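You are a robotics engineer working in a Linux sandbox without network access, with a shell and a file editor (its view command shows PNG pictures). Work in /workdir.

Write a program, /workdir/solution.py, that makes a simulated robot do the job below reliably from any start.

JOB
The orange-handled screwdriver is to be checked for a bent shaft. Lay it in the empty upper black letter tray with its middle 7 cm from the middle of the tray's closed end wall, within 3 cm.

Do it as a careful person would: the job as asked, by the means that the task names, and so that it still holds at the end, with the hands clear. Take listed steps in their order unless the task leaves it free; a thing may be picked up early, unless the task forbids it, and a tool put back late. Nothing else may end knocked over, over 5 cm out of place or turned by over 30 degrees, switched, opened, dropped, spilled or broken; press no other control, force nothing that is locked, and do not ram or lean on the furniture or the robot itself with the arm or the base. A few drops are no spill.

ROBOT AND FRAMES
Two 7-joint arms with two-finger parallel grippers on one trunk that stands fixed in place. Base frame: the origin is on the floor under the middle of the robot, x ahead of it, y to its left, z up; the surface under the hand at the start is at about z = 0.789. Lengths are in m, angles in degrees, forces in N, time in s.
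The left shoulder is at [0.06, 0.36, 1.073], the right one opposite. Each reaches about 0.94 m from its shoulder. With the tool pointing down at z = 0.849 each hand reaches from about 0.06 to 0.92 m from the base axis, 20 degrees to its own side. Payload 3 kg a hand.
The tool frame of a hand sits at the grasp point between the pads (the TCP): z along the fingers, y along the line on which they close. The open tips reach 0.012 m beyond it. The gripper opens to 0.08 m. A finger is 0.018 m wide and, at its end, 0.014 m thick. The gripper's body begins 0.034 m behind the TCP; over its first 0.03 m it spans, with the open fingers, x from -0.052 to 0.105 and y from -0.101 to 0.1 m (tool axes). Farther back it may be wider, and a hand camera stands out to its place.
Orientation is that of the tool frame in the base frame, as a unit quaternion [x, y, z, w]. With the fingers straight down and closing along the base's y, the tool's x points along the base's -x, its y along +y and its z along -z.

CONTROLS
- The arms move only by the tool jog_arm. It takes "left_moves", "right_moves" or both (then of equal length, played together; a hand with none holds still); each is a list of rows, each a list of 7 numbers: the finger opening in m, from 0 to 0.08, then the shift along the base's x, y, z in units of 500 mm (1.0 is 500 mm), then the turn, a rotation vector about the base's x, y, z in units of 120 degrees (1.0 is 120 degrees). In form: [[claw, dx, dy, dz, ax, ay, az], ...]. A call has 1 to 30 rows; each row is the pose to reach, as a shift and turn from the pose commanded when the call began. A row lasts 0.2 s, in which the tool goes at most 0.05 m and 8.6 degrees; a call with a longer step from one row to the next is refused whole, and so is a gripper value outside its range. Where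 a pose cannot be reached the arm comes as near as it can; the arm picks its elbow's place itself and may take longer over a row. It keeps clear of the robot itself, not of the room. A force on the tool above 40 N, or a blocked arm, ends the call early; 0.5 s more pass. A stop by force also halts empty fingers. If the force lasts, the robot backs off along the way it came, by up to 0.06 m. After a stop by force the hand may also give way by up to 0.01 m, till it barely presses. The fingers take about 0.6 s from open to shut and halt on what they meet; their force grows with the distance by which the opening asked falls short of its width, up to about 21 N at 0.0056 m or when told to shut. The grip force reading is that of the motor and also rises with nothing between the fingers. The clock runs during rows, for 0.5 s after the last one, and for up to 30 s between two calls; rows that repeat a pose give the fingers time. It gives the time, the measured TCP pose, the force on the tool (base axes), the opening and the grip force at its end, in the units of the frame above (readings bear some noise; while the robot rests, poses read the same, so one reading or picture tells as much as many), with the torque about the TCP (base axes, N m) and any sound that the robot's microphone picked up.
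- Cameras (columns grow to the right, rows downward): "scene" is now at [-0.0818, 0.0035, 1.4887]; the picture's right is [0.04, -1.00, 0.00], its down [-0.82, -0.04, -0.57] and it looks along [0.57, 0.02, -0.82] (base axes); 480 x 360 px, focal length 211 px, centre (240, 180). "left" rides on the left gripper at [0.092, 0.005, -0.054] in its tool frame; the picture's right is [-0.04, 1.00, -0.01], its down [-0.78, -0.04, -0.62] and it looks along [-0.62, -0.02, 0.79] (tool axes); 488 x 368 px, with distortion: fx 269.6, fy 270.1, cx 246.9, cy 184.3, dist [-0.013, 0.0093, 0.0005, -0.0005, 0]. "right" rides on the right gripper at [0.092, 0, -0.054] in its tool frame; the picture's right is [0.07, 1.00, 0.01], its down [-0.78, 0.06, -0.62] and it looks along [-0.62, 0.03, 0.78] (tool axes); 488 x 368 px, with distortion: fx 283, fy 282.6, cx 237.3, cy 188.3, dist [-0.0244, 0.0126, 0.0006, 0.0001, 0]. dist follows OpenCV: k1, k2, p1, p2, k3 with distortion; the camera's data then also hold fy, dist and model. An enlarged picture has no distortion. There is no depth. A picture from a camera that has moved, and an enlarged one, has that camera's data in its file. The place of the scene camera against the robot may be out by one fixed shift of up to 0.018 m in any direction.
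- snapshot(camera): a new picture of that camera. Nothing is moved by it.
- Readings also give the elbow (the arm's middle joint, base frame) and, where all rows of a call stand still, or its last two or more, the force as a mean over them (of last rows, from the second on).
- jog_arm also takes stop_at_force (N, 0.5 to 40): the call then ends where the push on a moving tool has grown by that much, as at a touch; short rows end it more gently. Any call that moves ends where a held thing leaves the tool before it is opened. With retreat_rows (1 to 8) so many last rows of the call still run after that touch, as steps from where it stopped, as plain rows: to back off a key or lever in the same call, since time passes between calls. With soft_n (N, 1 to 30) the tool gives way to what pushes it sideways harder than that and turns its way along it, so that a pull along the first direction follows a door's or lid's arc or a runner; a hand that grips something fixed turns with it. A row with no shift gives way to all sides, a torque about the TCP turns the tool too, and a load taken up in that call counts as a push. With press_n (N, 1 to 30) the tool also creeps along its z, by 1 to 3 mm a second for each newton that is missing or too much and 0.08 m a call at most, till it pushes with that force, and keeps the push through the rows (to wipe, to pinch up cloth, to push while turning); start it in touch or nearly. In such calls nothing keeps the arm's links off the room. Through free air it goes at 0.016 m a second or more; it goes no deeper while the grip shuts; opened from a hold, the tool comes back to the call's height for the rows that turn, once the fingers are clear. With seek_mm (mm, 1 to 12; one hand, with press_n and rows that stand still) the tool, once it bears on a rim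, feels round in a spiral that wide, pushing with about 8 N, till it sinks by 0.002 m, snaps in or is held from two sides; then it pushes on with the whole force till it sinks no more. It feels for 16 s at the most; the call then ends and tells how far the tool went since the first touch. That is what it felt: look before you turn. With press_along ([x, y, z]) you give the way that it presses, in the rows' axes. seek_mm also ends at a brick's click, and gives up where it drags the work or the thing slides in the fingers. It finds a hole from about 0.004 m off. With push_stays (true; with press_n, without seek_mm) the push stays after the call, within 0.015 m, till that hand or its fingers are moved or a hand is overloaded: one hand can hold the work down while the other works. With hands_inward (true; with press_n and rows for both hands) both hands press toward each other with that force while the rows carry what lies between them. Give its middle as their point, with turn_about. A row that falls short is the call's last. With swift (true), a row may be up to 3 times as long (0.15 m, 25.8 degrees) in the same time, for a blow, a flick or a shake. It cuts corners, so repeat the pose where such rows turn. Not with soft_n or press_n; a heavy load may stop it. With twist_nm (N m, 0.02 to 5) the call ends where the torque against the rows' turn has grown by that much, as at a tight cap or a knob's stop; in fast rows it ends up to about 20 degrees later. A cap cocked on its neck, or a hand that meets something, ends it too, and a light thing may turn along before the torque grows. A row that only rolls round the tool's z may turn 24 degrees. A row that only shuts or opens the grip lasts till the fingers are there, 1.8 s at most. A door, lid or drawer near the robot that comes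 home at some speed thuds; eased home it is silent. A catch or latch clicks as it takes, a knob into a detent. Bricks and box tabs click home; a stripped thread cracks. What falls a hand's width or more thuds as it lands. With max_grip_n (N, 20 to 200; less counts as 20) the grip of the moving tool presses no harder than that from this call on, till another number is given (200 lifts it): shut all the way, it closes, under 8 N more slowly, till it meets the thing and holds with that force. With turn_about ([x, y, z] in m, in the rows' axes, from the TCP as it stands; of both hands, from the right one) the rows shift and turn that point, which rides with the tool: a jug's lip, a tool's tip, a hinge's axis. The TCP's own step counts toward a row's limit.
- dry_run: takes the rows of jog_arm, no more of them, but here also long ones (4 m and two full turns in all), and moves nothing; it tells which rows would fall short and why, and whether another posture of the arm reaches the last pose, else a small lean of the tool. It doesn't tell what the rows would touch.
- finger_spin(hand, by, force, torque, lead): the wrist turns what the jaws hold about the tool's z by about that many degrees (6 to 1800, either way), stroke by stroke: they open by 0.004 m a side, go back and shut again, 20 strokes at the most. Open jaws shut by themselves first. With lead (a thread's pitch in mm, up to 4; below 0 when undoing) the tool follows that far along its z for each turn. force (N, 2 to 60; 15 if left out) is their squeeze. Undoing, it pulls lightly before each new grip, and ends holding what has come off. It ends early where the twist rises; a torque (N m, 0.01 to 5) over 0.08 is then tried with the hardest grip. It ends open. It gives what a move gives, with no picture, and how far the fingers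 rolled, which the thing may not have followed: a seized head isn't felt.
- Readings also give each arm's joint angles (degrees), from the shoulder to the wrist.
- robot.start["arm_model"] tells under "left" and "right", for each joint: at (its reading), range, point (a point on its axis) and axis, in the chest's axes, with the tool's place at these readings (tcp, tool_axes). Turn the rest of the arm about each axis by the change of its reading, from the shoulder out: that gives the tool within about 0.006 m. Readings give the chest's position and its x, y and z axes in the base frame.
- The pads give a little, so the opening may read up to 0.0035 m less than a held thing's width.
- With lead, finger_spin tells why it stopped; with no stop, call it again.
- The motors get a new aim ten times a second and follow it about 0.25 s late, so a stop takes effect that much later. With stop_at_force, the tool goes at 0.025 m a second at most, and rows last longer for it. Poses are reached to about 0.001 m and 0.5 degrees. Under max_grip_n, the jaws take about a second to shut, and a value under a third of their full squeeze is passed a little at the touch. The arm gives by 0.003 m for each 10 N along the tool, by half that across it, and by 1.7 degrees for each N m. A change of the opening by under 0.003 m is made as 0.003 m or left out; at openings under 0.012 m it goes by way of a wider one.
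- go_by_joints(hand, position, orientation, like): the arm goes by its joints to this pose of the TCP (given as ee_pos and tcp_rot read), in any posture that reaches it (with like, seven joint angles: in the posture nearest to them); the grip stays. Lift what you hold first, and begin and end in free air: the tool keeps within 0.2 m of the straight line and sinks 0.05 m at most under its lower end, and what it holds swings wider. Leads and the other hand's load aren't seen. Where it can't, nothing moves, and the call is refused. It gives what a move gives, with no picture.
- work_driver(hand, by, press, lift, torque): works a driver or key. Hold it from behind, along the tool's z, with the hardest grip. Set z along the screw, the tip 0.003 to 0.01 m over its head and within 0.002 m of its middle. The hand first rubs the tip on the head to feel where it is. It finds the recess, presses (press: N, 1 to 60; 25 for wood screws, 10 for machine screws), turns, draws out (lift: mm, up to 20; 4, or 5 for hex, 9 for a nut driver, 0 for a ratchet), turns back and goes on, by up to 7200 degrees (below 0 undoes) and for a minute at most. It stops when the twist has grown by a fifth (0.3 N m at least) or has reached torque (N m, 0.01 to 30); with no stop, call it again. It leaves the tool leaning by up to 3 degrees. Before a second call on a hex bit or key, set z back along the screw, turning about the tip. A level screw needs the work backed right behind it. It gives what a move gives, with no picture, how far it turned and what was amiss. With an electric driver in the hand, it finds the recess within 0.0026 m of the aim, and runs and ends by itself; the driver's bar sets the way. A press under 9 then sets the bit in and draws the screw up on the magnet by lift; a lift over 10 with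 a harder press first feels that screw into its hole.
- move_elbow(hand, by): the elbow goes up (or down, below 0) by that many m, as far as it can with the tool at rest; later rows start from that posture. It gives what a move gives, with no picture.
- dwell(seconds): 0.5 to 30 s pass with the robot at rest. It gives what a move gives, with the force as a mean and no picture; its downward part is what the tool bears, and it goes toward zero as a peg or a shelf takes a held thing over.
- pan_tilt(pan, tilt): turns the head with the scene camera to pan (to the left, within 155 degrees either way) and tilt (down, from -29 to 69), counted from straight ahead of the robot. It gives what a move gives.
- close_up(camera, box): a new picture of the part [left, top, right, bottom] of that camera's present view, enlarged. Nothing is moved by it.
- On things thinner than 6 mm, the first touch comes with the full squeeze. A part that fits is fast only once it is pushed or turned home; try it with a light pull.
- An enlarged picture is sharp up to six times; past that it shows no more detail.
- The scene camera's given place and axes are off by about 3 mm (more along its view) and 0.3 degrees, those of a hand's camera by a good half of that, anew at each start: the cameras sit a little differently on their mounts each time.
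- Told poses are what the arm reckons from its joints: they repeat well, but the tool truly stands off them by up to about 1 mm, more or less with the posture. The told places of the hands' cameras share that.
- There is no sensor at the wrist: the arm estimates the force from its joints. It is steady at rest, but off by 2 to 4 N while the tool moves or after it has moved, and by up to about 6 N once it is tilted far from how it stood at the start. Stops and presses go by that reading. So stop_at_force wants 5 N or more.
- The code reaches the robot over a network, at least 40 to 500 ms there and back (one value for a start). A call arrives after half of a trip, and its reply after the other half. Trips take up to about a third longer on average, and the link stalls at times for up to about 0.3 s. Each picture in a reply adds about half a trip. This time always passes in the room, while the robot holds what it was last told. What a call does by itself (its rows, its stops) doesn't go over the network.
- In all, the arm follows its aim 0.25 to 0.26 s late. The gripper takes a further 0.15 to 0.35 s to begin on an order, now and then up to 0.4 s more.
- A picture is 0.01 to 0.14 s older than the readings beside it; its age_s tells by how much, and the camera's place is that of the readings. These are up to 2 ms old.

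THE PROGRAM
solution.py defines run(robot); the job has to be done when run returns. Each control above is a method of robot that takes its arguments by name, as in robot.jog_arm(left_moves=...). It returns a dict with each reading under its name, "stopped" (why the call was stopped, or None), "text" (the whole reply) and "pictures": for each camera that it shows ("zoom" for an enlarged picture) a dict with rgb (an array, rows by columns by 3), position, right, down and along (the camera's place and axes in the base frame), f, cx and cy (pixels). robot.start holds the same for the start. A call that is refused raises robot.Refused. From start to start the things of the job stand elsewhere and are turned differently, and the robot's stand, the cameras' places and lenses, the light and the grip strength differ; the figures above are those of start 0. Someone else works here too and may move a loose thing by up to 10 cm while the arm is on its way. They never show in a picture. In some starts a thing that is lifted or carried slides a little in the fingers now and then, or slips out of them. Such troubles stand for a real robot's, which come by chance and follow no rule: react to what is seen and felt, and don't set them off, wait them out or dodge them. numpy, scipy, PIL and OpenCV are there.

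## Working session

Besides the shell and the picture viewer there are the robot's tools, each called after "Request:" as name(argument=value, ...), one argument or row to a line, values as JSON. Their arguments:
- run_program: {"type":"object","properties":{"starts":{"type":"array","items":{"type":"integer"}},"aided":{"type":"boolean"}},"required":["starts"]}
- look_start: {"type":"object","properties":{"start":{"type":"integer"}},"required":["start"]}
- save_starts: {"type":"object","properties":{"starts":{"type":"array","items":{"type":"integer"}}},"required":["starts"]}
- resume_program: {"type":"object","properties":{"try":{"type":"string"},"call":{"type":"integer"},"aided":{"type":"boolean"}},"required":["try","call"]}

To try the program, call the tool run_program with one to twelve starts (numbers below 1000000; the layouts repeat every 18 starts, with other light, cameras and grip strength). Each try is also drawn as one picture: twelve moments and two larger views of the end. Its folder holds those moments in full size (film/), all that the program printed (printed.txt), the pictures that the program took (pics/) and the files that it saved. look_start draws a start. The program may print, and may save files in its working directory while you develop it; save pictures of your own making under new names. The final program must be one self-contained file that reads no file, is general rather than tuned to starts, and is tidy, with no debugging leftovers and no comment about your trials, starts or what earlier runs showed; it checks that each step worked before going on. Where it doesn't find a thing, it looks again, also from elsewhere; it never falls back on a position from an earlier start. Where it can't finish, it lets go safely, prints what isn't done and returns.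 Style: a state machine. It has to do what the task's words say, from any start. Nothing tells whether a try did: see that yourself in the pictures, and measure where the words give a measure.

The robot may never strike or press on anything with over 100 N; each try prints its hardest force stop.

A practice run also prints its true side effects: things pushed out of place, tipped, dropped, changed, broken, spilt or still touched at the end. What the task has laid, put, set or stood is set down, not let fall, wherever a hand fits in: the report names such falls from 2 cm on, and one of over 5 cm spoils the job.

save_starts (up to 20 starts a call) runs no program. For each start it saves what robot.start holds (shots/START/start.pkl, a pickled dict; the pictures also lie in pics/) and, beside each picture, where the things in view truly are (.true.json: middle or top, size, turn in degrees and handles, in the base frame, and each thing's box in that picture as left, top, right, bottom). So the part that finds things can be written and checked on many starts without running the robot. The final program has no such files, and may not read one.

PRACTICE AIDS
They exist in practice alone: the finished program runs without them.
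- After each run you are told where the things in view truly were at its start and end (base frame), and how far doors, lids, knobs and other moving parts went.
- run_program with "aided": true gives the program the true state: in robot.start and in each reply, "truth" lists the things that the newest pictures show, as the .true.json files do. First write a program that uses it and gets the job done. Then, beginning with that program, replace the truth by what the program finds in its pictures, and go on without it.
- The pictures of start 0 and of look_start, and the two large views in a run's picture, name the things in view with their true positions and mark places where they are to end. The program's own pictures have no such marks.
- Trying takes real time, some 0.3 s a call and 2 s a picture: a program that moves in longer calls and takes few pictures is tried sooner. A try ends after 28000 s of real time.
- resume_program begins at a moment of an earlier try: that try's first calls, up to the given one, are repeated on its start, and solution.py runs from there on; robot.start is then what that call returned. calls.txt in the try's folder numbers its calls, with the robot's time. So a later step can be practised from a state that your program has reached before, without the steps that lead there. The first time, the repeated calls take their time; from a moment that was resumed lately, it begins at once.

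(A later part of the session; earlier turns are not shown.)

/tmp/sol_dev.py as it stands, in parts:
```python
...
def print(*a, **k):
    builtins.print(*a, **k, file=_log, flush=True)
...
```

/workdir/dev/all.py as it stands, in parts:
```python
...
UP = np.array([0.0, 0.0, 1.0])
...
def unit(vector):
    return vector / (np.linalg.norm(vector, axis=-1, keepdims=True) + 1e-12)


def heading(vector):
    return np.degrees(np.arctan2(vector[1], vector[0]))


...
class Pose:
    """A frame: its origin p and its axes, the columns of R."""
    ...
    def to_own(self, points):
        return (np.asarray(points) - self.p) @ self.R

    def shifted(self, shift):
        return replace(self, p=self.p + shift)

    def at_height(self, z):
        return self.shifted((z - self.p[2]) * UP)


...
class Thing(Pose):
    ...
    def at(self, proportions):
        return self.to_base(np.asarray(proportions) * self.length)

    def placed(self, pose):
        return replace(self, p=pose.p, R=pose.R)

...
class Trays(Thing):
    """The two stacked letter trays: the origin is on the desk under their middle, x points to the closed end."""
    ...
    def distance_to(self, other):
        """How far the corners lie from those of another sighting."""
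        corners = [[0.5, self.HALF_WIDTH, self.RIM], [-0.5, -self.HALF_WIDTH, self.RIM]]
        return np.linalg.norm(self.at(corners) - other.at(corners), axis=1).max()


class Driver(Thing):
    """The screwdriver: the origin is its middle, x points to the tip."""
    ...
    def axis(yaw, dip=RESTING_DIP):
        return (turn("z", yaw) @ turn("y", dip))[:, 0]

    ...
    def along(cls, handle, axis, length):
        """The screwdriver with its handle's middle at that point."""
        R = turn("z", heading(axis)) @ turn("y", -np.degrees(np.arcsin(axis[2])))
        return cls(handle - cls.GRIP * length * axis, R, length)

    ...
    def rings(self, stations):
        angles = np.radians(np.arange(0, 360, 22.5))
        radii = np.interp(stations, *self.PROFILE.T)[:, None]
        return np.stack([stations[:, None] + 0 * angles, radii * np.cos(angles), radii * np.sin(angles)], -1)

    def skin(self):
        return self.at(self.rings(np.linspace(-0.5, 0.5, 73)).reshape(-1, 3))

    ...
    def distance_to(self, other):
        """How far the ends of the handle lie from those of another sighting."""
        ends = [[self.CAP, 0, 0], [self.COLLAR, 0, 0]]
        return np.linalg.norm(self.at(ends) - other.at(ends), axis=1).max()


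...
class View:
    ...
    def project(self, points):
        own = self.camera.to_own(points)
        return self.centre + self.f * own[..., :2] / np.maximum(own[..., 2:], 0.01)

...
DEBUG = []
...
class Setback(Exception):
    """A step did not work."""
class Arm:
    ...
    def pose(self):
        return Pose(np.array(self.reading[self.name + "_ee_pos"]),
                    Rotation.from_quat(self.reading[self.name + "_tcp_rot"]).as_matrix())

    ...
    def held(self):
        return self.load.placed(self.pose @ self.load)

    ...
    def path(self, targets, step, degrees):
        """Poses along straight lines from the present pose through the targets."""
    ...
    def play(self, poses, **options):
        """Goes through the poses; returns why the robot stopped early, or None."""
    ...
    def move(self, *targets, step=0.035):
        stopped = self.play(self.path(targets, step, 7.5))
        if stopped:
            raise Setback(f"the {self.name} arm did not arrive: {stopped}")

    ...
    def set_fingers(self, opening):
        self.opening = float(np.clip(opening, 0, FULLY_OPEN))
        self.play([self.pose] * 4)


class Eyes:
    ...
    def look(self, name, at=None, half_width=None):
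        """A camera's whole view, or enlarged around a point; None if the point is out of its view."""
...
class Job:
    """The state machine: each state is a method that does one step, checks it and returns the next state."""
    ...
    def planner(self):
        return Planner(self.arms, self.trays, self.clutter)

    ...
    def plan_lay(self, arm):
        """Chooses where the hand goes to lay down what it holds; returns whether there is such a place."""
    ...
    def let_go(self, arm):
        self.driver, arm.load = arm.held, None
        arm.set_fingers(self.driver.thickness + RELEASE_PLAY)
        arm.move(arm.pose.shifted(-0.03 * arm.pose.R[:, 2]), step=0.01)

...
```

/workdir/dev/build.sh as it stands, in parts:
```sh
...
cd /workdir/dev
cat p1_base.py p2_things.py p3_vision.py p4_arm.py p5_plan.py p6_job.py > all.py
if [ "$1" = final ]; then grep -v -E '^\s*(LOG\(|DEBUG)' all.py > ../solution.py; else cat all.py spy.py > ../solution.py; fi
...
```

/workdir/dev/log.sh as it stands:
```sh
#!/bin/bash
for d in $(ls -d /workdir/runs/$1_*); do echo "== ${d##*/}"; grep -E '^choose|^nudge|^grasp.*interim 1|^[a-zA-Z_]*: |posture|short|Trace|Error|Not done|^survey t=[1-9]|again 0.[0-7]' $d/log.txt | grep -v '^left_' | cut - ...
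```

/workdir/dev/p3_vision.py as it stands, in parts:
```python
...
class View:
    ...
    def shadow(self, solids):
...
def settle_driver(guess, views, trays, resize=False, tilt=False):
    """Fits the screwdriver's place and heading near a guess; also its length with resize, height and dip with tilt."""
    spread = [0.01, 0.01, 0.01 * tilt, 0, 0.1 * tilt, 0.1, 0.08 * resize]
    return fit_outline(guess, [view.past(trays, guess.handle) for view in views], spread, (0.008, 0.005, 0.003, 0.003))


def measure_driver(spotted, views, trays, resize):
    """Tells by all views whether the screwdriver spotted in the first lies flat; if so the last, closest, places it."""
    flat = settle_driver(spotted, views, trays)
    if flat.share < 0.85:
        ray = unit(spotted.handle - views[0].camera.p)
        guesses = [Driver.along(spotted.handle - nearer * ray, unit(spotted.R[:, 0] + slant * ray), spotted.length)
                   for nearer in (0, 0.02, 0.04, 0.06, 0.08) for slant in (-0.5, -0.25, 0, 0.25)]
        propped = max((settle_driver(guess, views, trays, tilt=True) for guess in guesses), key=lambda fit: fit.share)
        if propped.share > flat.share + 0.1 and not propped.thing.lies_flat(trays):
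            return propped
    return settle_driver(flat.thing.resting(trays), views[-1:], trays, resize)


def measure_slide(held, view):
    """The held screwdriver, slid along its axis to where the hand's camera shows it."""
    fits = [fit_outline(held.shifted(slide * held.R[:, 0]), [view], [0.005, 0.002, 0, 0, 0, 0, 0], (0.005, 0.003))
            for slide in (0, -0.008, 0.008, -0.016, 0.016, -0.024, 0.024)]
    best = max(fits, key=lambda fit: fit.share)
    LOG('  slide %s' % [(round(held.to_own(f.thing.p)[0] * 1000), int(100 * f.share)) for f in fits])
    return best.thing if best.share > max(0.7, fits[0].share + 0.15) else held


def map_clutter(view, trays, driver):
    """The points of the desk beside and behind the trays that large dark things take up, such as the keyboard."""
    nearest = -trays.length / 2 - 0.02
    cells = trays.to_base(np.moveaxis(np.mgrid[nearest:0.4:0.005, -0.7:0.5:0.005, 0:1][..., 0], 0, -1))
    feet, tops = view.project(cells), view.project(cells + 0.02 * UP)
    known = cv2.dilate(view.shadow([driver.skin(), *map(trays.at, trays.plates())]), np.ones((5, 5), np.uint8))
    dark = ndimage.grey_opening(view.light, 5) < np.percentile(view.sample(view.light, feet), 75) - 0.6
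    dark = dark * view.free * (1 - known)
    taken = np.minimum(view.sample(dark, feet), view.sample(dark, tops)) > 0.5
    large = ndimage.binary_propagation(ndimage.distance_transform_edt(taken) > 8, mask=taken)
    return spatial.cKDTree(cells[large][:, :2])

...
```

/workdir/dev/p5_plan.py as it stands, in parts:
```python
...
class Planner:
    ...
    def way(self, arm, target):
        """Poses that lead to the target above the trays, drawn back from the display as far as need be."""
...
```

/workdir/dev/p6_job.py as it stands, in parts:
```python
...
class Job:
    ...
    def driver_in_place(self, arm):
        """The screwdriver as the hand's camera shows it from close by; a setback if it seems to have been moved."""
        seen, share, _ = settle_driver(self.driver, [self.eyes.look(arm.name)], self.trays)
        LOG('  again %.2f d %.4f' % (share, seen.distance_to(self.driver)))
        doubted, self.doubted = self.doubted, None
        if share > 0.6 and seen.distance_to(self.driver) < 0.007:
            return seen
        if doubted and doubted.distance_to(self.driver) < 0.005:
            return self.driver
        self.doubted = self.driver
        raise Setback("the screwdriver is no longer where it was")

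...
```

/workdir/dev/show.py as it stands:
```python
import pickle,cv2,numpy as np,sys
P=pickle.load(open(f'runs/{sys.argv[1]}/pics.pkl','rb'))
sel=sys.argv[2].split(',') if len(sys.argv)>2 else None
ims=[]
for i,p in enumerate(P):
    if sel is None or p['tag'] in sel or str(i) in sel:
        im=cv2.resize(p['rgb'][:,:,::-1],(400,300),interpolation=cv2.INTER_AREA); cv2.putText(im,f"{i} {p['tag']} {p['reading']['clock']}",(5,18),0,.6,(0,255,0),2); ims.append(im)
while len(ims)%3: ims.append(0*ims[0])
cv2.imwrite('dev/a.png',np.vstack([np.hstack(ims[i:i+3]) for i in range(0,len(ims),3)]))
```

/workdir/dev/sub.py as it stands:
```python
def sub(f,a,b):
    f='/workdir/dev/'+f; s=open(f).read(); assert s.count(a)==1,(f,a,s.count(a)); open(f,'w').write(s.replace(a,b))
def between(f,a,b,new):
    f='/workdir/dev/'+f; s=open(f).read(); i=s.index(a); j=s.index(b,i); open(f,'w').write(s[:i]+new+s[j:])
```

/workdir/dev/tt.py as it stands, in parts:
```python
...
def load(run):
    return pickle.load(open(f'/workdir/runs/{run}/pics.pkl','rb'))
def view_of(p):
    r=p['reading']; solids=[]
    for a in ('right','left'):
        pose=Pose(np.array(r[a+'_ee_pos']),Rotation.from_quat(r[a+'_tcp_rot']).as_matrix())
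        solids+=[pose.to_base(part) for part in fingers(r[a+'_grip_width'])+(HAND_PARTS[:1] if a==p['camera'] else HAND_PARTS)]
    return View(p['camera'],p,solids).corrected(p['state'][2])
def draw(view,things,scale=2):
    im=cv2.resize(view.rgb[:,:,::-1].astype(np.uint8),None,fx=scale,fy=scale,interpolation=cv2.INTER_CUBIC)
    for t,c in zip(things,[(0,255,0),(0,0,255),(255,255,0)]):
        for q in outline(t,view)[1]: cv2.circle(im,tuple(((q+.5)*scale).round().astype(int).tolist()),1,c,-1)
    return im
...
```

```bash
cd /workdir; sed -n '/^grasp/,$p' runs/014_start12/log.txt | cut -c1-150; sed -n '/^nudge t=81/,$p' runs/014_start3/log.txt | grep -v '^left_' | cut -c1-150
```

```text
grasp t=70 p=11 right rev 0 pitch 0 roll 0 op 0.054 interim 0
  again 0.91 d 0.0009
  width 0.0281 of 0.0282
  gripped
carry t=87 p=13
    T 90.3 jog_arm cross screw [0.606, -0.118, 0.858] 9.0 22 [[-60, -2, 3], [-11, 0, 3]] 0.0281
    T 93.2 jog_arm cross screw [0.685, 0.118, 0.86] 59.0 14 [[-60, -1, 2], [-12, 1, 2]] 0.0281
  slide [(-3, 26), (-4, 26), (3, 20), (-16, 6), (22, 26), (-24, 21), (26, 23)]
  trays left 0.92 0.0003 far 0.71
set_down t=93 p=15
    T 98.7 jog_arm cross screw [0.686, 0.119, 0.775] 59.0 14 [[-61, -1, 3], [-12, 0, 3]] 0.0281
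    T 102.1 jog_arm cross screw [0.686, 0.118, 0.767] 59.0 14 [[-60, -2, 3], [-12, 0, 2]] 0.0281
    STOP 102.1 stopped in row 13 (right hand): force [1.2, 0.4, 0.9] 0.0281
  dz 0.0001
    T 103.9 jog_arm cross screw [0.679, 0.123, 0.767] 63.0 0 [[-61, 7, 2], [-12, 6, 3]] 0.04
    T 103.9 jog_arm upper lette [0.61, 0.119, 0.778] 0.0 0
find t=105 p=15 trayerr [ 0.4 -2.8 -0.5] 0.4 L-0
  trays scene 0.92 0.0011 far 0.92
  driver share 0.99 L 0.175 -> 0.175
finish t=116 p=18 drverr [-1.  -1.1 -3.1] -0.9 L-1 dip 3 at [ 0.045 -0.036  0.071] yaw 62
Done: the screwdriver lies in the upper tray, 0.8 cm from the place asked for.
nudge t=81 p=16 right press 8 op 0.013 lean 40 go [-0.001 -0.032  0.001]
  again 0.85 d 0.0065
    STOP 98.8 stopped in row 12 (right hand): force [0.2, -1.2, 2.9] 0.0133
  touch dz -0.0015
    T 102.8 jog_arm cross screw [0.573, -0.113, 0.808] 10.0 22 [[17, -74, 14], [25, -20, 6]] 0.0133
  short [-0.004 -0.    -0.008] clock: 102.8
find t=104 p=17 trayerr [-2.1 -0.7  0.1] -0.0 L-0
  trays scene 0.97 0.0003 far 0.97
  driver share 1.00 L 0.194 -> 0.194
choose t=114 p=20 drverr [-3.7  0.7 -2.4] 1.5 L-2 dip 3 at [-0.117 -0.191  0.015] yaw 13
nudge t=114 p=20 right press 0 op 0.080 lean 18 go [ 0.018 -0.076 -0.002]
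  again 0.99 d 0.0032
  touch dz 0.0005
    T 133.9 jog_arm cross screw [0.579, -0.143, 0.808] 57.0 22 [[-14, -102, 7], [23, -63, 7]] 0.08
find t=135 p=21 trayerr [-2.1 -0.7  0.1] -0.0 L-0
  trays scene 0.97 0.0002 far 0.97
  driver share 0.78 L 0.194 -> 0.194
choose t=144 p=24 drverr [-8.  -2.4 -2.5] 0.2 L-2 dip 3 at [-0.092 -0.253  0.014] yaw 57
grasp t=144 p=24 right rev 0 pitch 5 roll 0 op 0.057 interim 0
  again 0.96 d 0.0080
grasp: the screwdriver is no longer where it was
recover t=157 p=25
find t=157 p=25 trayerr [-2.1 -0.7  0.1] -0.0 L-0
  trays scene 0.98 0.0002 far 0.98
  driver share 0.79 L 0.194 -> 0.194
choose t=166 p=28 drverr [-8.1 -1.4 -2.5] 0.5 L-2 dip 3 at [-0.092 -0.252  0.014] yaw 57
grasp t=166 p=28 right rev 0 pitch 5 roll 0 op 0.057 interim 0
  again 0.94 d 0.0074
    T 184.1 jog_arm cross screw [0.579, -0.143, 0.809] 52.0 20 [[-70, -6, -4], [-16, -1, 2]] 0.0319
  width 0.0319 of 0.0313
  gripped
carry t=184 p=30
    T 186.7 jog_arm cross screw [0.579, -0.143, 0.969] 52.0 20 [[-70, -6, -3], [-17, -1, 2]] 0.0319
    T 189.8 jog_arm cross screw [0.741, 0.063, 0.97] 55.0 9 [[-71, -4, -2], [-17, 0, 1]] 0.031
  slide [(2, 75), (-3, 53), (2, 76), (-14, 36), (14, 75), (-23, 28), (21, 64)]
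  trays left 0.91 0.0008 far 0.92
set_down t=190 p=32
    T 194.6 jog_arm cross screw [0.741, 0.064, 0.881] 55.0 9 [[-71, -3, -2], [-17, -1, 1]] 0.031
    T 197.8 jog_arm cross screw [0.741, 0.063, 0.874] 56.0 9 [[-71, -3, -3], [-17, -1, 1]] 0.031
    STOP 197.8 stopped in row 13 (right hand): force [0.3, -1.7, 1.0] 0.031
  dz -0.0001
    T 199.7 jog_arm cross screw [0.738, 0.065, 0.874] 55.0 0 [[-71, 1, -3], [-17, 3, 2]] 0.0429
find t=201 p=32 trayerr [-1.1 -1.7  0.1] -0.0 L-0
  trays scene 0.96 0.0010 far 0.97
  driver share 1.00 L 0.194 -> 0.194
finish t=211 p=35 drverr [-1.5 -2.  -3.1] -1.7 L-2 dip 3 at [ 0.065 -0.038  0.08 ] yaw 55
Done: the screwdriver lies in the upper tray, 0.4 cm from the place asked for.
```

```bash
cd /workdir; cat > /tmp/v.py <<'EOF'
exec(open('/workdir/dev/tt.py').read().split("if __name__")[0])
P=load('014_start3'); Q=load('014_start12')
def true_driver(p):
    a=p['truth']['cross screwdriver']; L=a['size'][0]; ax=Driver.axis(heading(np.array(a['centre'])-a['handles'][0])); return Driver.along(np.array(a['handles'][0])+ax*L*0.02,ax,L)
ims=[]
d=Driver(*P[24]['state'][1])
for i in (23,24):
    v=view_of(P[i]); ims.append(draw(v,[d,true_driver(P[i])],1.3))
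for p in (Q[13],P[30]):
    v=view_of(p); r=p['reading']; pose=Pose(np.array(r['right_ee_pos']),Rotation.from_quat(r['right_tcp_rot']).as_matrix()); l=Driver(*p['state'][3])
    ims.append(draw(v,[l.placed(pose@l)],1.3))
cv2.imwrite('/workdir/dev/a.png',np.vstack([np.hstack(ims[:2]),np.hstack(ims[2:])]))
EOF
python3 /tmp/v.py
```

```text
(no output)
```

View /workdir/dev/a.png

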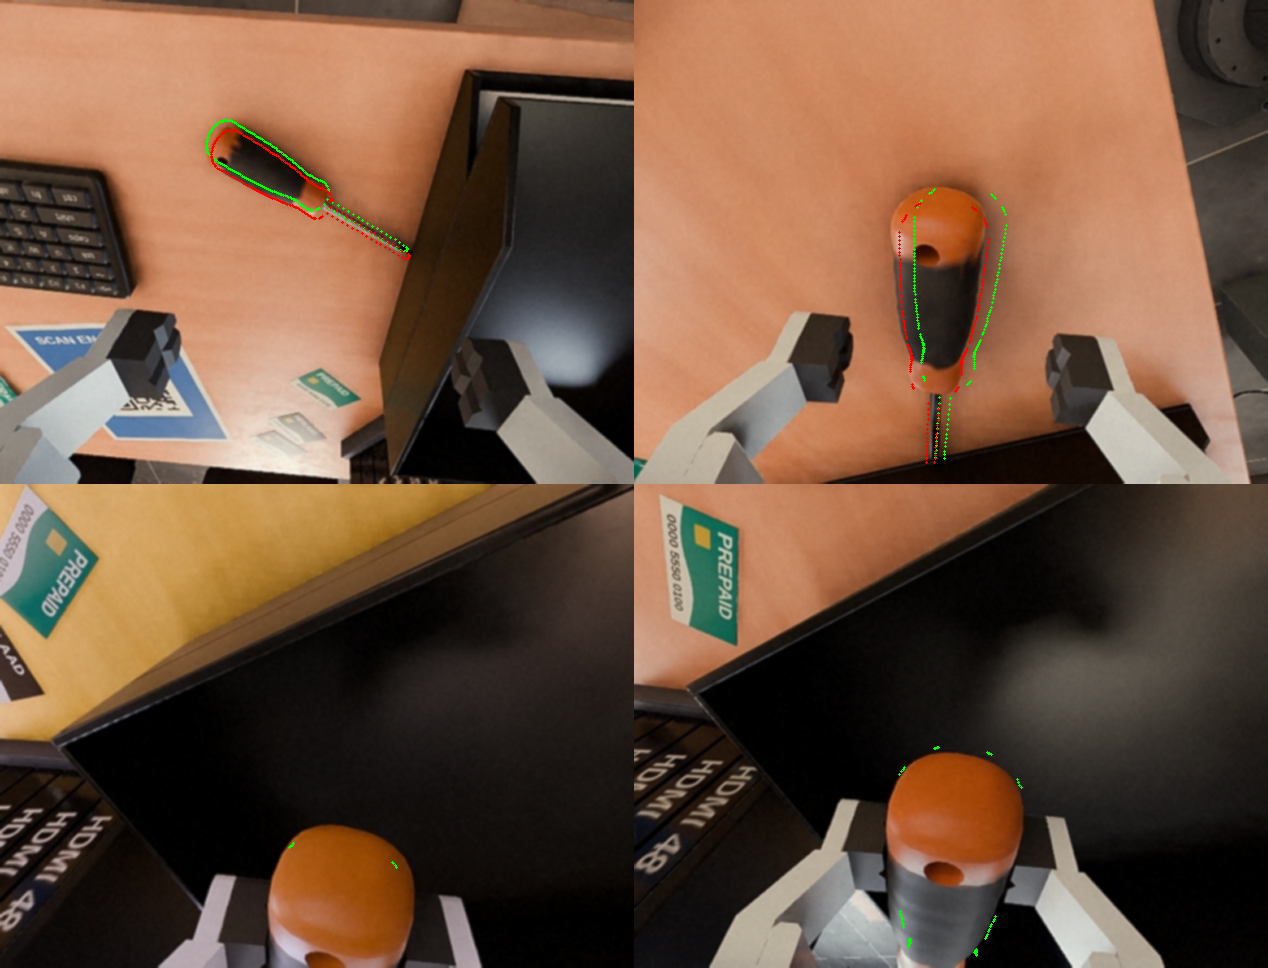

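```bash
cd /workdir; cat > /tmp/v.py <<'EOF'
exec(open('/workdir/dev/tt.py').read().split("if __name__")[0])
import glob
ims=[]
for run in ['014_start3','014_start12','014_start8','014_start33','013_start52','013_start7']:
    P=load(run); p=[p for p in P if p['tag']=='carry' and p['camera']=='left'][-1]
    v=view_of(p); r=p['reading']; pose=Pose(np.array(r['right_ee_pos']),Rotation.from_quat(r['right_tcp_rot']).as_matrix()); l=Driver(*p['state'][3])
    h=l.placed(pose@l); im=draw(v,[h],2); c=(v.project(h.p)*2).astype(int); c=np.clip(c,[200,150],[976-200,736-150])
    ims.append(im[c[1]-150:c[1]+150,c[0]-200:c[0]+200])
cv2.imwrite('/workdir/dev/a.png',np.vstack([np.hstack(ims[:3]),np.hstack(ims[3:])]))
EOF
python3 /tmp/v.py
```

```text
(no output)
```

View /workdir/dev/a.png

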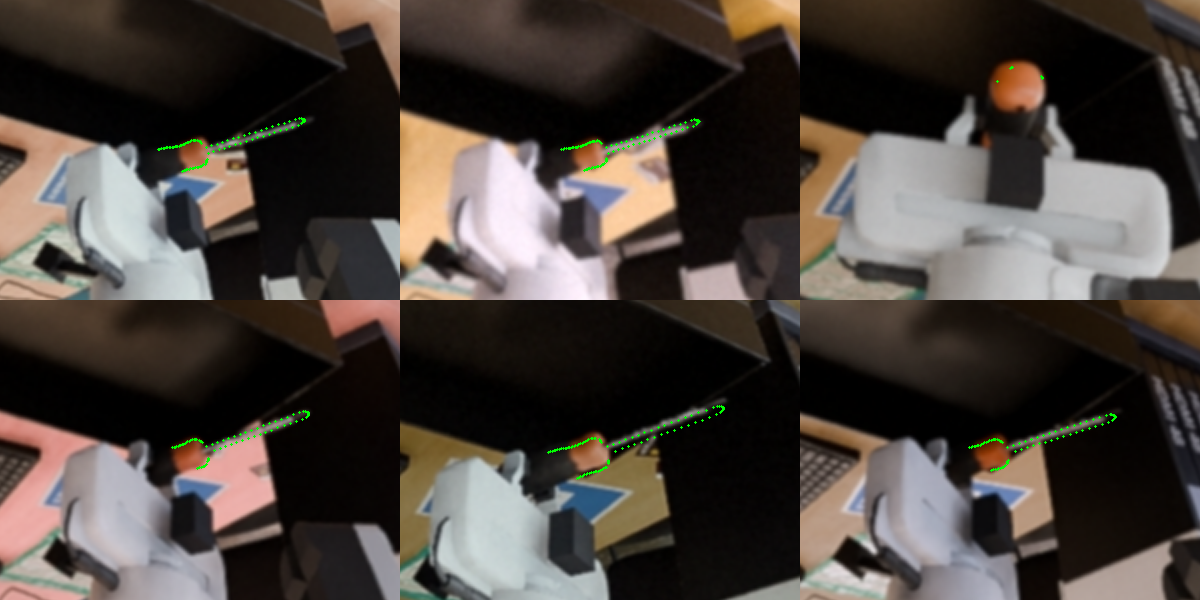

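```bash
cd /workdir/dev; cat > /tmp/e.py <<'EOF'
import sys; sys.path.insert(0,'/workdir/dev')
from sub import *
between('p3_vision.py','def measure_slide','def map_clutter','''def orange_parts(driver, view):
    """Where the view would show the handle's orange ends."""
    mask = np.zeros(view.rgb.shape[:2])
    parts = [(driver.at(driver.rings(np.linspace(first, last, 8))).reshape(-1, 3), orange)
             for first, last, orange in ((-0.5, -0.42, 1), (-0.42, -0.1, 0), (-0.1, 0.014, 1))]
    for points, orange in sorted(parts, key=lambda part: -np.linalg.norm(part[0].mean(0) - view.camera.p)):
        mask[view.shadow([points]) > 0.5] = orange
    return mask


def measure_slide(held, view):
    """The held screwdriver, slid along its axis to where the hand's camera shows its orange ends."""
    guesses = [held.shifted(slide * held.R[:, 0]) for slide in np.linspace(-0.03, 0.03, 31)]
    region = view.shadow([np.vstack([guesses[0].skin(), guesses[-1].skin()])]) * view.free > 0.5
    if not region.any():
        return held
    masks = np.array([orange_parts(guess, view)[region] for guess in guesses])
    warmth = view.warmth[region]
    match = unit(masks - masks.mean(1, keepdims=True)) @ unit(warmth - warmth.mean())
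    LOG('  slide %d mm %.2f (0: %.2f)' % (2 * match.argmax() - 30, match.max(), match[15]))
    return guesses[match.argmax()] if match.max() > 0.7 else held


''')
sub('p3_vision.py','''def measure_driver(spotted''','''def locate_driver(guess, views, trays, resize=False):
    """The best of the fits from the guess and from either side of it, as one fit may catch a shadow's edge."""
    fits = [settle_driver(guess.shifted(aside * guess.R[:, 1]), views, trays, resize) for aside in (0, -0.007, 0.007)]
    return max(fits, key=lambda fit: fit.share)


def measure_driver(spotted''')
sub('p3_vision.py','    flat = settle_driver(spotted, views, trays)','    flat = locate_driver(spotted, views, trays)')
sub('p3_vision.py','    return settle_driver(flat.thing.resting','    return locate_driver(flat.thing.resting')
between('p6_job.py','        seen, share, _ = settle_driver','        self.doubted = self.driver','''        seen, share, _ = locate_driver(self.driver, [self.eyes.look(arm.name)], self.trays)
        LOG('  again %.2f d %.4f' % (share, seen.distance_to(self.driver)))
        found_twice = self.doubted and self.doubted.distance_to(self.driver) < 0.005
        if share > 0.6 and (found_twice or seen.distance_to(self.driver) < 0.009):
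            return seen
        if found_twice:
            return self.driver
''')
EOF
python3 /tmp/e.py; sed -i "s/^GRIP_DEPTH = .*/GRIP_DEPTH = 0.005/" p5_plan.py; cat > ts.py <<'EOF'
exec(open('/workdir/dev/tt.py').read().split("if __name__")[0])
import glob,time
out=[]
def LOG(s): out.append(s[7:])
for run in sorted(glob.glob('/workdir/runs/01[134]*/pics.pkl')):
    run=run.split('/')[-2]
    for p in load(run):
        if p['tag']=='carry' and p['camera']=='right' and p['state'][3]:
            v=view_of(p); r=p['reading']; pose=Pose(np.array(r['right_ee_pos']),Rotation.from_quat(r['right_tcp_rot']).as_matrix()); l=Driver(*p['state'][3]); h=l.placed(pose@l)
            out.clear(); t0=time.time()
            for s in (0,-.014,.014): measure_slide(h.shifted(s*h.R[:,0]),v)
            print(run,'rev',int(l.R[0,0]>0),'true %.0f'%(1000*h.to_own(p['truth']['cross screwdriver']['centre'])[0]),*out,'%.2f'%((time.time()-t0)/3))
P=load('014_start3'); d=Driver(*P[24]['state'][1]); tr=Trays(*P[24]['state'][0])
for i in (23,24):
    f=locate_driver(d,[view_of(P[i])],tr); print(f.share,(f.thing.p-P[i]['truth']['cross screwdriver']['centre']).round(4))
EOF
python3 ts.py
```

```text
011_start16 rev 0 true 3  -2 mm 0.92 (0: 0.88)  12 mm 0.82 (0: 0.47)  -16 mm 0.90 (0: 0.31) 0.05
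011_start33 rev 0 true 2  0 mm 0.89 (0: 0.89)  14 mm 0.70 (0: 0.13)  -14 mm 0.88 (0: 0.42) 0.04
011_start34 rev 0 true 2  -2 mm 0.93 (0: 0.90)  12 mm 0.93 (0: 0.59)  -16 mm 0.91 (0: 0.41) 0.03
013_start12 rev 0 true 3  0 mm 0.93 (0: 0.93)  14 mm 0.81 (0: 0.34)  -14 mm 0.92 (0: 0.33) 0.04
013_start14 rev 0 true -160  -2 mm 0.88 (0: 0.83)  12 mm 0.85 (0: 0.34)  -16 mm 0.89 (0: 0.20) 0.04
013_start15 rev 0 true 1  2 mm 0.88 (0: 0.88)  16 mm 0.87 (0: 0.26)  -12 mm 0.86 (0: 0.40) 0.04
013_start2 rev 0 true 4  -2 mm 0.91 (0: 0.86)  12 mm 0.74 (0: 0.31)  -16 mm 0.91 (0: 0.24) 0.04
013_start3 rev 0 true 3  0 mm 0.90 (0: 0.90)  14 mm 0.89 (0: 0.27)  -14 mm 0.88 (0: 0.25) 0.04
013_start52 rev 0 true 3  -4 mm 0.91 (0: 0.85)  10 mm 0.91 (0: 0.67)  -18 mm 0.89 (0: 0.28) 0.03
013_start7 rev 0 true 5  0 mm 0.93 (0: 0.93)  14 mm 0.84 (0: 0.30)  -14 mm 0.92 (0: 0.39) 0.04
013_start9 rev 0 true -304  -2 mm 0.88 (0: 0.88)  12 mm 0.70 (0: 0.19)  -16 mm 0.86 (0: 0.24) 0.04
014_start12 rev 0 true 2  -2 mm 0.94 (0: 0.91)  12 mm 0.95 (0: 0.61)  -16 mm 0.91 (0: 0.44) 0.03
014_start3 rev 0 true 7  2 mm 0.93 (0: 0.90)  16 mm 0.92 (0: 0.38)  -12 mm 0.93 (0: 0.50) 0.03
014_start33 rev 0 true 1  0 mm 0.92 (0: 0.92)  14 mm 0.64 (0: 0.17)  -14 mm 0.91 (0: 0.46) 0.03
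014_start8 rev 1 true 1  -2 mm 0.90 (0: 0.88)  12 mm 0.90 (0: 0.55)  -16 mm 0.90 (0: 0.44) 0.04
0.9427083333333334 [-0.0029 -0.0014 -0.0027]
0.9551282051282052 [-0.0022 -0.0027 -0.0027]
```

```bash
cd /workdir/dev; cat > /tmp/e.py <<'EOF'
import sys; sys.path.insert(0,'/workdir/dev')
from sub import *
sub('p3_vision.py','if match.max() > 0.7 else held','if match.max() > max(0.6, match[len(match) // 2] + 0.15) else held')
sub('p6_job.py','''        self.driver, arm.load = arm.held, None
''','''        self.driver, arm.load = arm.held, None
        arm.move(arm.pose.shifted(0.001 * UP))
''')
EOF
python3 /tmp/e.py
cat > drop.py <<'EOF'

_carry = Job.carry
def carry(self):
    if hasattr(self, 'dropped'): return _carry(self)
    self.dropped = 1
    arm, high = self.carrier, self.trays.travel_z
    rng = np.random.default_rng(int(abs(SPY.start['left_ee_pos'][0]) * 1e4) + SEED)
    arm.move(arm.pose.at_height(max(arm.pose.p[2], high)), step=0.02)
    self.plan_lay(arm)
    poses = arm.path(self.planner.way(arm, self.lay.at_height(high)), 0.012, 7.5)
    want = rng.uniform(-0.15, -0.06)
    k = int(np.argmin([abs(self.trays.to_own(p.p)[1] - want) for p in poses]))
    arm.play(poses[:k + 1])
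    print('harness: drop at', self.trays.to_own(arm.pose.p).round(3), 'yaw %.0f' % heading(arm.held.R[:, 0]))
    arm.load = None; arm.set_fingers(0.06)
    raise Setback('dropped')
Job.carry = carry
SEED = 0
EOF
cat > build.sh <<'EOF'
#!/bin/bash
cd /workdir/dev
cat p1_base.py p2_things.py p3_vision.py p4_arm.py p5_plan.py p6_job.py > all.py
if [ "$1" = final ]; then grep -v -E '^\s*(LOG\(|DEBUG)' all.py | python3 -c "import sys,re; sys.stdout.write(re.sub(r'\n{2,}(# -----)', r'\n\n\n\1', sys.stdin.read()))" > ../solution.py
elif [ -n "$1" ]; then cat all.py spy.py $1.py > ../solution.py
else cat all.py spy.py > ../solution.py; fi
python3 -m py_compile ../solution.py; wc -l ../solution.py
EOF
./build.sh drop
```

```text
1389 ../solution.py
```

Request:
run_program(
  starts=[25,26,31,32,40,41],
  aided=true,
)

```text
start 25: the program ran to its end; ended at 217 s after 113 calls; force stops 0; side effects: none; picture: runs/015_start25/film.png
truly, at the start (base frame, m): cross screwdriver middle [0.678, -0.193, 0.72], turned 5.0 degrees; upper letter tray inside top [0.646, 0.058, 0.764], turned -3.0 degrees; upper letter tray middle [0.646, 0.058, 0.79], turned -3.0 degrees; lower letter tray middle [0.646, 0.058, 0.733], turned -3.0 degrees; order form middle [0.646, 0.058, 0.708], its own corners [[0.779, -0.048, 0.708], [0.791, 0.149, 0.708], [0.512, 0.165, 0.709], [0.501, -0.032, 0.708]], 100% lying open; HDMI cable box middle [0.871, 0.051, 0.827], turned 88.0 degrees; HDMI cable box middle [0.898, 0.05, 0.827], turned 88.0 degrees; keyboard middle [0.625, -0.465, 0.717], turned -96.0 degrees; cable display middle [0.934, 0.047, 0.846], turned 88.0 degrees; HDMI cable box middle [0.925, 0.05, 0.827], turned 88.0 degrees; HDMI cable box middle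 [0.953, 0.049, 0.827], turned 88.0 degrees; HDMI cable box middle [0.98, 0.048, 0.827], turned 88.0 degrees
truly, at the end (base frame, m): cross screwdriver middle [0.717, 0.058, 0.772], turned 50.0 degrees; upper letter tray inside top [0.646, 0.058, 0.764], turned -3.0 degrees; upper letter tray middle [0.646, 0.058, 0.79], turned -3.0 degrees

start 26: the program ran to its end; ended at 128 s after 60 calls; force stops 0; side effects: none; picture: runs/015_start26/film.png
truly, at the start (base frame, m): cross screwdriver middle [0.558, -0.196, 0.754], turned -23.0 degrees; upper letter tray inside top [0.593, 0.057, 0.799], turned -6.0 degrees; upper letter tray middle [0.593, 0.057, 0.825], turned -6.0 degrees; lower letter tray middle [0.593, 0.057, 0.767], turned -6.0 degrees; order form middle [0.593, 0.057, 0.741], its own corners [[0.726, -0.061, 0.741], [0.749, 0.143, 0.741], [0.461, 0.175, 0.741], [0.438, -0.029, 0.741]], 100% lying open; keyboard middle [0.543, -0.517, 0.75], turned -95.0 degrees; HDMI cable box middle [0.838, 0.035, 0.864], turned 84.0 degrees; HDMI cable box middle [0.866, 0.032, 0.864], turned 84.0 degrees; cable display middle [0.875, 0.028, 0.884], turned 84.0 degrees; HDMI cable box middle [0.894, 0.028, 0.864], turned 84.0 degrees; HDMI cable box middle [0.923, 0.025, 0.864], turned 84.0 degrees
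truly, at the end (base frame, m): cross screwdriver middle [0.672, 0.047, 0.807], turned 49.0 degrees; upper letter tray inside top [0.594, 0.058, 0.799], turned -6.0 degrees; upper letter tray middle [0.594, 0.058, 0.825], turned -6.0 degrees

start 31: the program ran to its end; ended at 126 s after 66 calls; force stops 0; side effects: none; picture: runs/015_start31/film.png
truly, at the start (base frame, m): cross screwdriver middle [0.688, -0.13, 0.818], turned 2.0 degrees; upper letter tray inside top [0.585, 0.162, 0.867], turned 7.0 degrees; upper letter tray middle [0.585, 0.162, 0.896], turned 7.0 degrees; lower letter tray middle [0.585, 0.162, 0.832], turned 7.0 degrees; order form middle [0.585, 0.162, 0.804], its own corners [[0.754, 0.071, 0.804], [0.727, 0.291, 0.805], [0.416, 0.253, 0.805], [0.443, 0.033, 0.804]], 100% lying open; HDMI cable box middle [0.867, 0.173, 0.938], turned 107.0 degrees; HDMI cable box middle [0.896, 0.182, 0.938], turned 107.0 degrees; keyboard middle [0.651, -0.468, 0.815], turned -85.0 degrees; HDMI cable box middle [0.925, 0.191, 0.938], turned 107.0 degrees; cable display middle [0.935, 0.192, 0.959], turned 107.0 degrees; HDMI cable box middle [0.954, 0.2, 0.938], turned 107.0 degrees; prepaid card middle [0.838, -0.032, 0.801], turned 53.0 degrees; HDMI cable box middle [0.983, 0.209, 0.938], turned 107.0 degrees; payment leaflet middle [0.934, -0.264, 0.801], its own corners [[1.116, -0.324, 0.801], [1.052, -0.112, 0.801], [0.752, -0.203, 0.801], [0.817, -0.415, 0.801]], 100% lying open
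truly, at the end (base frame, m): cross screwdriver middle [0.675, 0.171, 0.884], turned 67.0 degrees; upper letter tray inside top [0.585, 0.162, 0.867], turned 7.0 degrees; upper letter tray middle [0.585, 0.162, 0.896], turned 7.0 degrees

start 32: the program ran to its end; ended at 121 s after 68 calls; force stops 0; side effects: none; picture: runs/015_start32/film.png
truly, at the start (base frame, m): cross screwdriver middle [0.798, -0.224, 0.799], turned -15.0 degrees; upper letter tray inside top [0.617, 0.062, 0.848], turned -5.0 degrees; upper letter tray middle [0.617, 0.062, 0.876], turned -5.0 degrees; lower letter tray middle [0.617, 0.062, 0.814], turned -5.0 degrees; order form middle [0.617, 0.062, 0.786], its own corners [[0.761, -0.061, 0.786], [0.78, 0.157, 0.786], [0.472, 0.184, 0.787], [0.453, -0.033, 0.786]], 100% lying open; HDMI cable box middle [0.885, 0.035, 0.918], turned 94.0 degrees; HDMI cable box middle [0.915, 0.037, 0.918], turned 94.0 degrees; HDMI cable box middle [0.945, 0.04, 0.918], turned 94.0 degrees; keyboard middle [0.551, -0.56, 0.796], turned -97.0 degrees; cable display middle [0.954, 0.038, 0.939], turned 94.0 degrees; HDMI cable box middle [0.975, 0.042, 0.918], turned 94.0 degrees; HDMI cable box middle [1.005, 0.044, 0.918], turned 94.0 degrees; HDMI cable box middle [1.035, 0.047, 0.918], turned 94.0 degrees
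truly, at the end (base frame, m): cross screwdriver middle [0.698, 0.058, 0.862], turned 60.0 degrees; upper letter tray inside top [0.617, 0.061, 0.848], turned -5.0 degrees; upper letter tray middle [0.617, 0.061, 0.876], turned -5.0 degrees

start 40: the program ran to its end; ended at 168 s after 91 calls; force stops 0; side effects: none; picture: runs/015_start40/film.png
truly, at the start (base frame, m): cross screwdriver middle [0.558, -0.113, 0.755], turned 19.0 degrees; upper letter tray inside top [0.612, 0.183, 0.802], turned 6.0 degrees; upper letter tray middle [0.612, 0.183, 0.828], turned 6.0 degrees; lower letter tray middle [0.612, 0.183, 0.77], turned 6.0 degrees; order form middle [0.612, 0.183, 0.744], its own corners [[0.766, 0.097, 0.744], [0.744, 0.3, 0.744], [0.458, 0.27, 0.744], [0.479, 0.067, 0.744]], 100% lying open; HDMI cable box middle [0.834, 0.18, 0.867], turned 99.0 degrees; keyboard middle [0.641, -0.38, 0.753], turned -101.0 degrees; HDMI cable box middle [0.862, 0.185, 0.867], turned 99.0 degrees; HDMI cable box middle [0.889, 0.189, 0.867], turned 99.0 degrees; cable display middle [0.898, 0.188, 0.886], turned 99.0 degrees; HDMI cable box middle [0.917, 0.193, 0.867], turned 99.0 degrees; HDMI cable box middle [0.945, 0.198, 0.867], turned 99.0 degrees
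truly, at the end (base frame, m): cross screwdriver middle [0.689, 0.198, 0.817], turned 70.0 degrees; upper letter tray inside top [0.612, 0.184, 0.802], turned 6.0 degrees; upper letter tray middle [0.612, 0.184, 0.828], turned 6.0 degrees

start 41: the program ran to its end; ended at 134 s after 63 calls; force stops 0; side effects: none; picture: runs/015_start41/film.png
truly, at the start (base frame, m): cross screwdriver middle [0.537, -0.197, 0.736], turned 16.0 degrees; upper letter tray inside top [0.612, 0.117, 0.783], turned 0.0 degrees; upper letter tray middle [0.612, 0.117, 0.809], turned 0.0 degrees; lower letter tray middle [0.611, 0.117, 0.751], turned 0.0 degrees; order form middle [0.611, 0.117, 0.726], its own corners [[0.755, 0.017, 0.726], [0.753, 0.219, 0.726], [0.468, 0.216, 0.726], [0.47, 0.015, 0.726]], 100% lying open; keyboard middle [0.606, -0.46, 0.735], turned -92.0 degrees; HDMI cable box middle [0.877, 0.142, 0.847], turned 79.0 degrees; HDMI cable box middle [0.905, 0.136, 0.847], turned 79.0 degrees; payment leaflet middle [0.884, -0.304, 0.723], its own corners [[1.043, -0.377, 0.723], [1.006, -0.179, 0.723], [0.725, -0.231, 0.723], [0.762, -0.429, 0.723]], 100% lying open; cable display middle [0.94, 0.127, 0.867], turned 79.0 degrees; prepaid card middle [0.843, -0.041, 0.723], turned 84.0 degrees; HDMI cable box middle [0.932, 0.131, 0.847], turned 79.0 degrees
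truly, at the end (base frame, m): cross screwdriver middle [0.697, 0.116, 0.797], turned -54.0 degrees; upper letter tray inside top [0.612, 0.117, 0.783], turned 0.0 degrees; upper letter tray middle [0.612, 0.117, 0.809], turned 0.0 degrees
```

```bash
cd /workdir; dev/log.sh 015
```

```text
== 015_start25
choose t=40 p=7 drverr [-1.7 -0.3 -1.8] -0.7 L-3 dip 3 at [-0.007 -0.258  0.015] yaw 5
harness: drop at [ 0.026 -0.133  0.167] yaw 35
carry: dropped
choose t=120 p=25 drverr [ 2.8 -2.2  6.1] -4.4 L-3 dip 24 at [ 0.021 -0.115  0.136] yaw 47
carry: the screwdriver slipped out of the fingers
choose t=147 p=30 drverr [-3.2  0.2  4.9] 1.3 L-3 dip 3 at [-0.091  0.022  0.074] yaw 17
carry: the screwdriver slipped out of the fingers
choose t=172 p=35 drverr [-3.3 -1.3  5. ] -1.1 L-3 dip 3 at [-0.095  0.006  0.074] yaw 23
Done: the screwdriver lies in the upper tray, 0.4 cm from the place asked for.
== 015_start26
choose t=41 p=7 drverr [-1.2  0.9 -2.6] 0.1 L-0 dip 3 at [-0.061 -0.239  0.016] yaw -23
harness: drop at [ 0.001 -0.126  0.171] yaw 18
carry: dropped
choose t=75 p=12 drverr [-0.1  1.5  4.2] 0.9 L-0 dip 3 at [ 0.139 -0.233  0.016] yaw 20
Done: the screwdriver lies in the upper tray, 0.3 cm from the place asked for.
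== 015_start31
choose t=41 p=7 drverr [-2.2 -1.8 -2.9] 0.0 L-1 dip 3 at [ 0.007 -0.297  0.017] yaw 2
harness: drop at [ 0.001 -0.071  0.181] yaw 61
carry: dropped
choose t=83 p=17 drverr [-3.2 -2.3 -2.8] 0.0 L-1 dip 3 at [-0.066  0.003  0.083] yaw 34
Done: the screwdriver lies in the upper tray, 0.5 cm from the place asked for.
== 015_start32
choose t=38 p=7 drverr [-4.8  1.5 -2.7] 0.6 L-1 dip 3 at [ 0.146 -0.258  0.017] yaw -15
harness: drop at [-0.032 -0.078  0.18 ] yaw 45
carry: dropped
choose t=78 p=17 drverr [-4.7 -4.1 -0.4] -4.2 L-1 dip 3 at [-0.094  0.018  0.082] yaw 14
Done: the screwdriver lies in the upper tray, 0.8 cm from the place asked for.
== 015_start40
choose t=35 p=7 drverr [-3.4  0.8 -2.7] -1.2 L-2 dip 3 at [-0.135 -0.301  0.014] yaw 18
carry: the screwdriver slipped out of the fingers
choose t=63 p=12 drverr [-0.9 -1.1  1.2] -2.8 L-2 dip 3 at [-0.117 -0.184  0.014] yaw 19
nudge t=63 p=12 right press 0 op 0.057 lean 30 go [ 0.008 -0.071 -0.003]
choose t=92 p=16 drverr [-0.9 -2.3 -0.9] -3.7 L-2 dip 3 at [-0.113 -0.243  0.014] yaw 16
carry: the screwdriver slipped out of the fingers
choose t=120 p=21 drverr [-2.3  0.7 -2.8] 0.6 L-2 dip 3 at [-0.019 -0.285  0.014] yaw 62
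Done: the screwdriver lies in the upper tray, 0.3 cm from the place asked for.
== 015_start41
choose t=41 p=7 drverr [-0.9  1.3 -2.3] -0.1 L-5 dip 3 at [-0.121 -0.324  0.014] yaw 16
harness: drop at [-0.021 -0.122  0.17 ] yaw -23
carry: dropped
choose t=78 p=12 drverr [-6.1  1.6 -2.5] 2.0 L-5 dip 3 at [-0.051 -0.282  0.014] yaw 9
Done: the screwdriver lies in the upper tray, 1.0 cm from the place asked for.
```

```bash
cd /workdir; for s in 25 31 32; do echo == $s; sed -n '/^carry: dropped/,/^choose/p' runs/015_start$s/log.txt | cut -c1-140; done; python3 dev/show.py 015_start25 10,11,12,13,22,23,24,25,26; cp dev/a.png dev/b.png; python3 dev/show.py 015_start31 10,11,12,13,14,15
```

```text
== 25
carry: dropped
recover t=63 p=9
find t=63 p=9 trayerr [-0.8  1.1  1. ] -0.3 L-2
  trays scene 0.91 0.0002 far 0.91
  driver share 0.24 L 0.203 -> 0.203
  driver share 0.28 L 0.203 -> 0.203
  driver share 0.21 L 0.203 -> 0.203
  driver share 0.23 L 0.203 -> 0.203
  driver share 0.81 L 0.203 -> 0.203
choose t=120 p=25 drverr [ 2.8 -2.2  6.1] -4.4 L-3 dip 24 at [ 0.021 -0.115  0.136] yaw 47
== 31
carry: dropped
recover t=68 p=9
find t=68 p=9 trayerr [-0.8 -1.9  0.8] 0.1 L-2
  trays scene 1.00 0.0002 far 1.00
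  driver share 0.99 L 0.222 -> 0.222
choose t=83 p=17 drverr [-3.2 -2.3 -2.8] 0.0 L-1 dip 3 at [-0.066  0.003  0.083] yaw 34
== 32
carry: dropped
recover t=65 p=9
find t=65 p=9 trayerr [-2.6 -0.7 -0.1] 0.0 L0
    T 68.5 jog_arm cross screw [0.583, 0.105, 0.862] 17.0 79 [[-287, 62, 416], [-243, 101, 396]] 0.0798
  trays scene 1.00 0.0006 far 1.00
  driver share 0.98 L 0.222 -> 0.222
choose t=78 p=17 drverr [-4.7 -4.1 -0.4] -4.2 L-1 dip 3 at [-0.094  0.018  0.082] yaw 14
```

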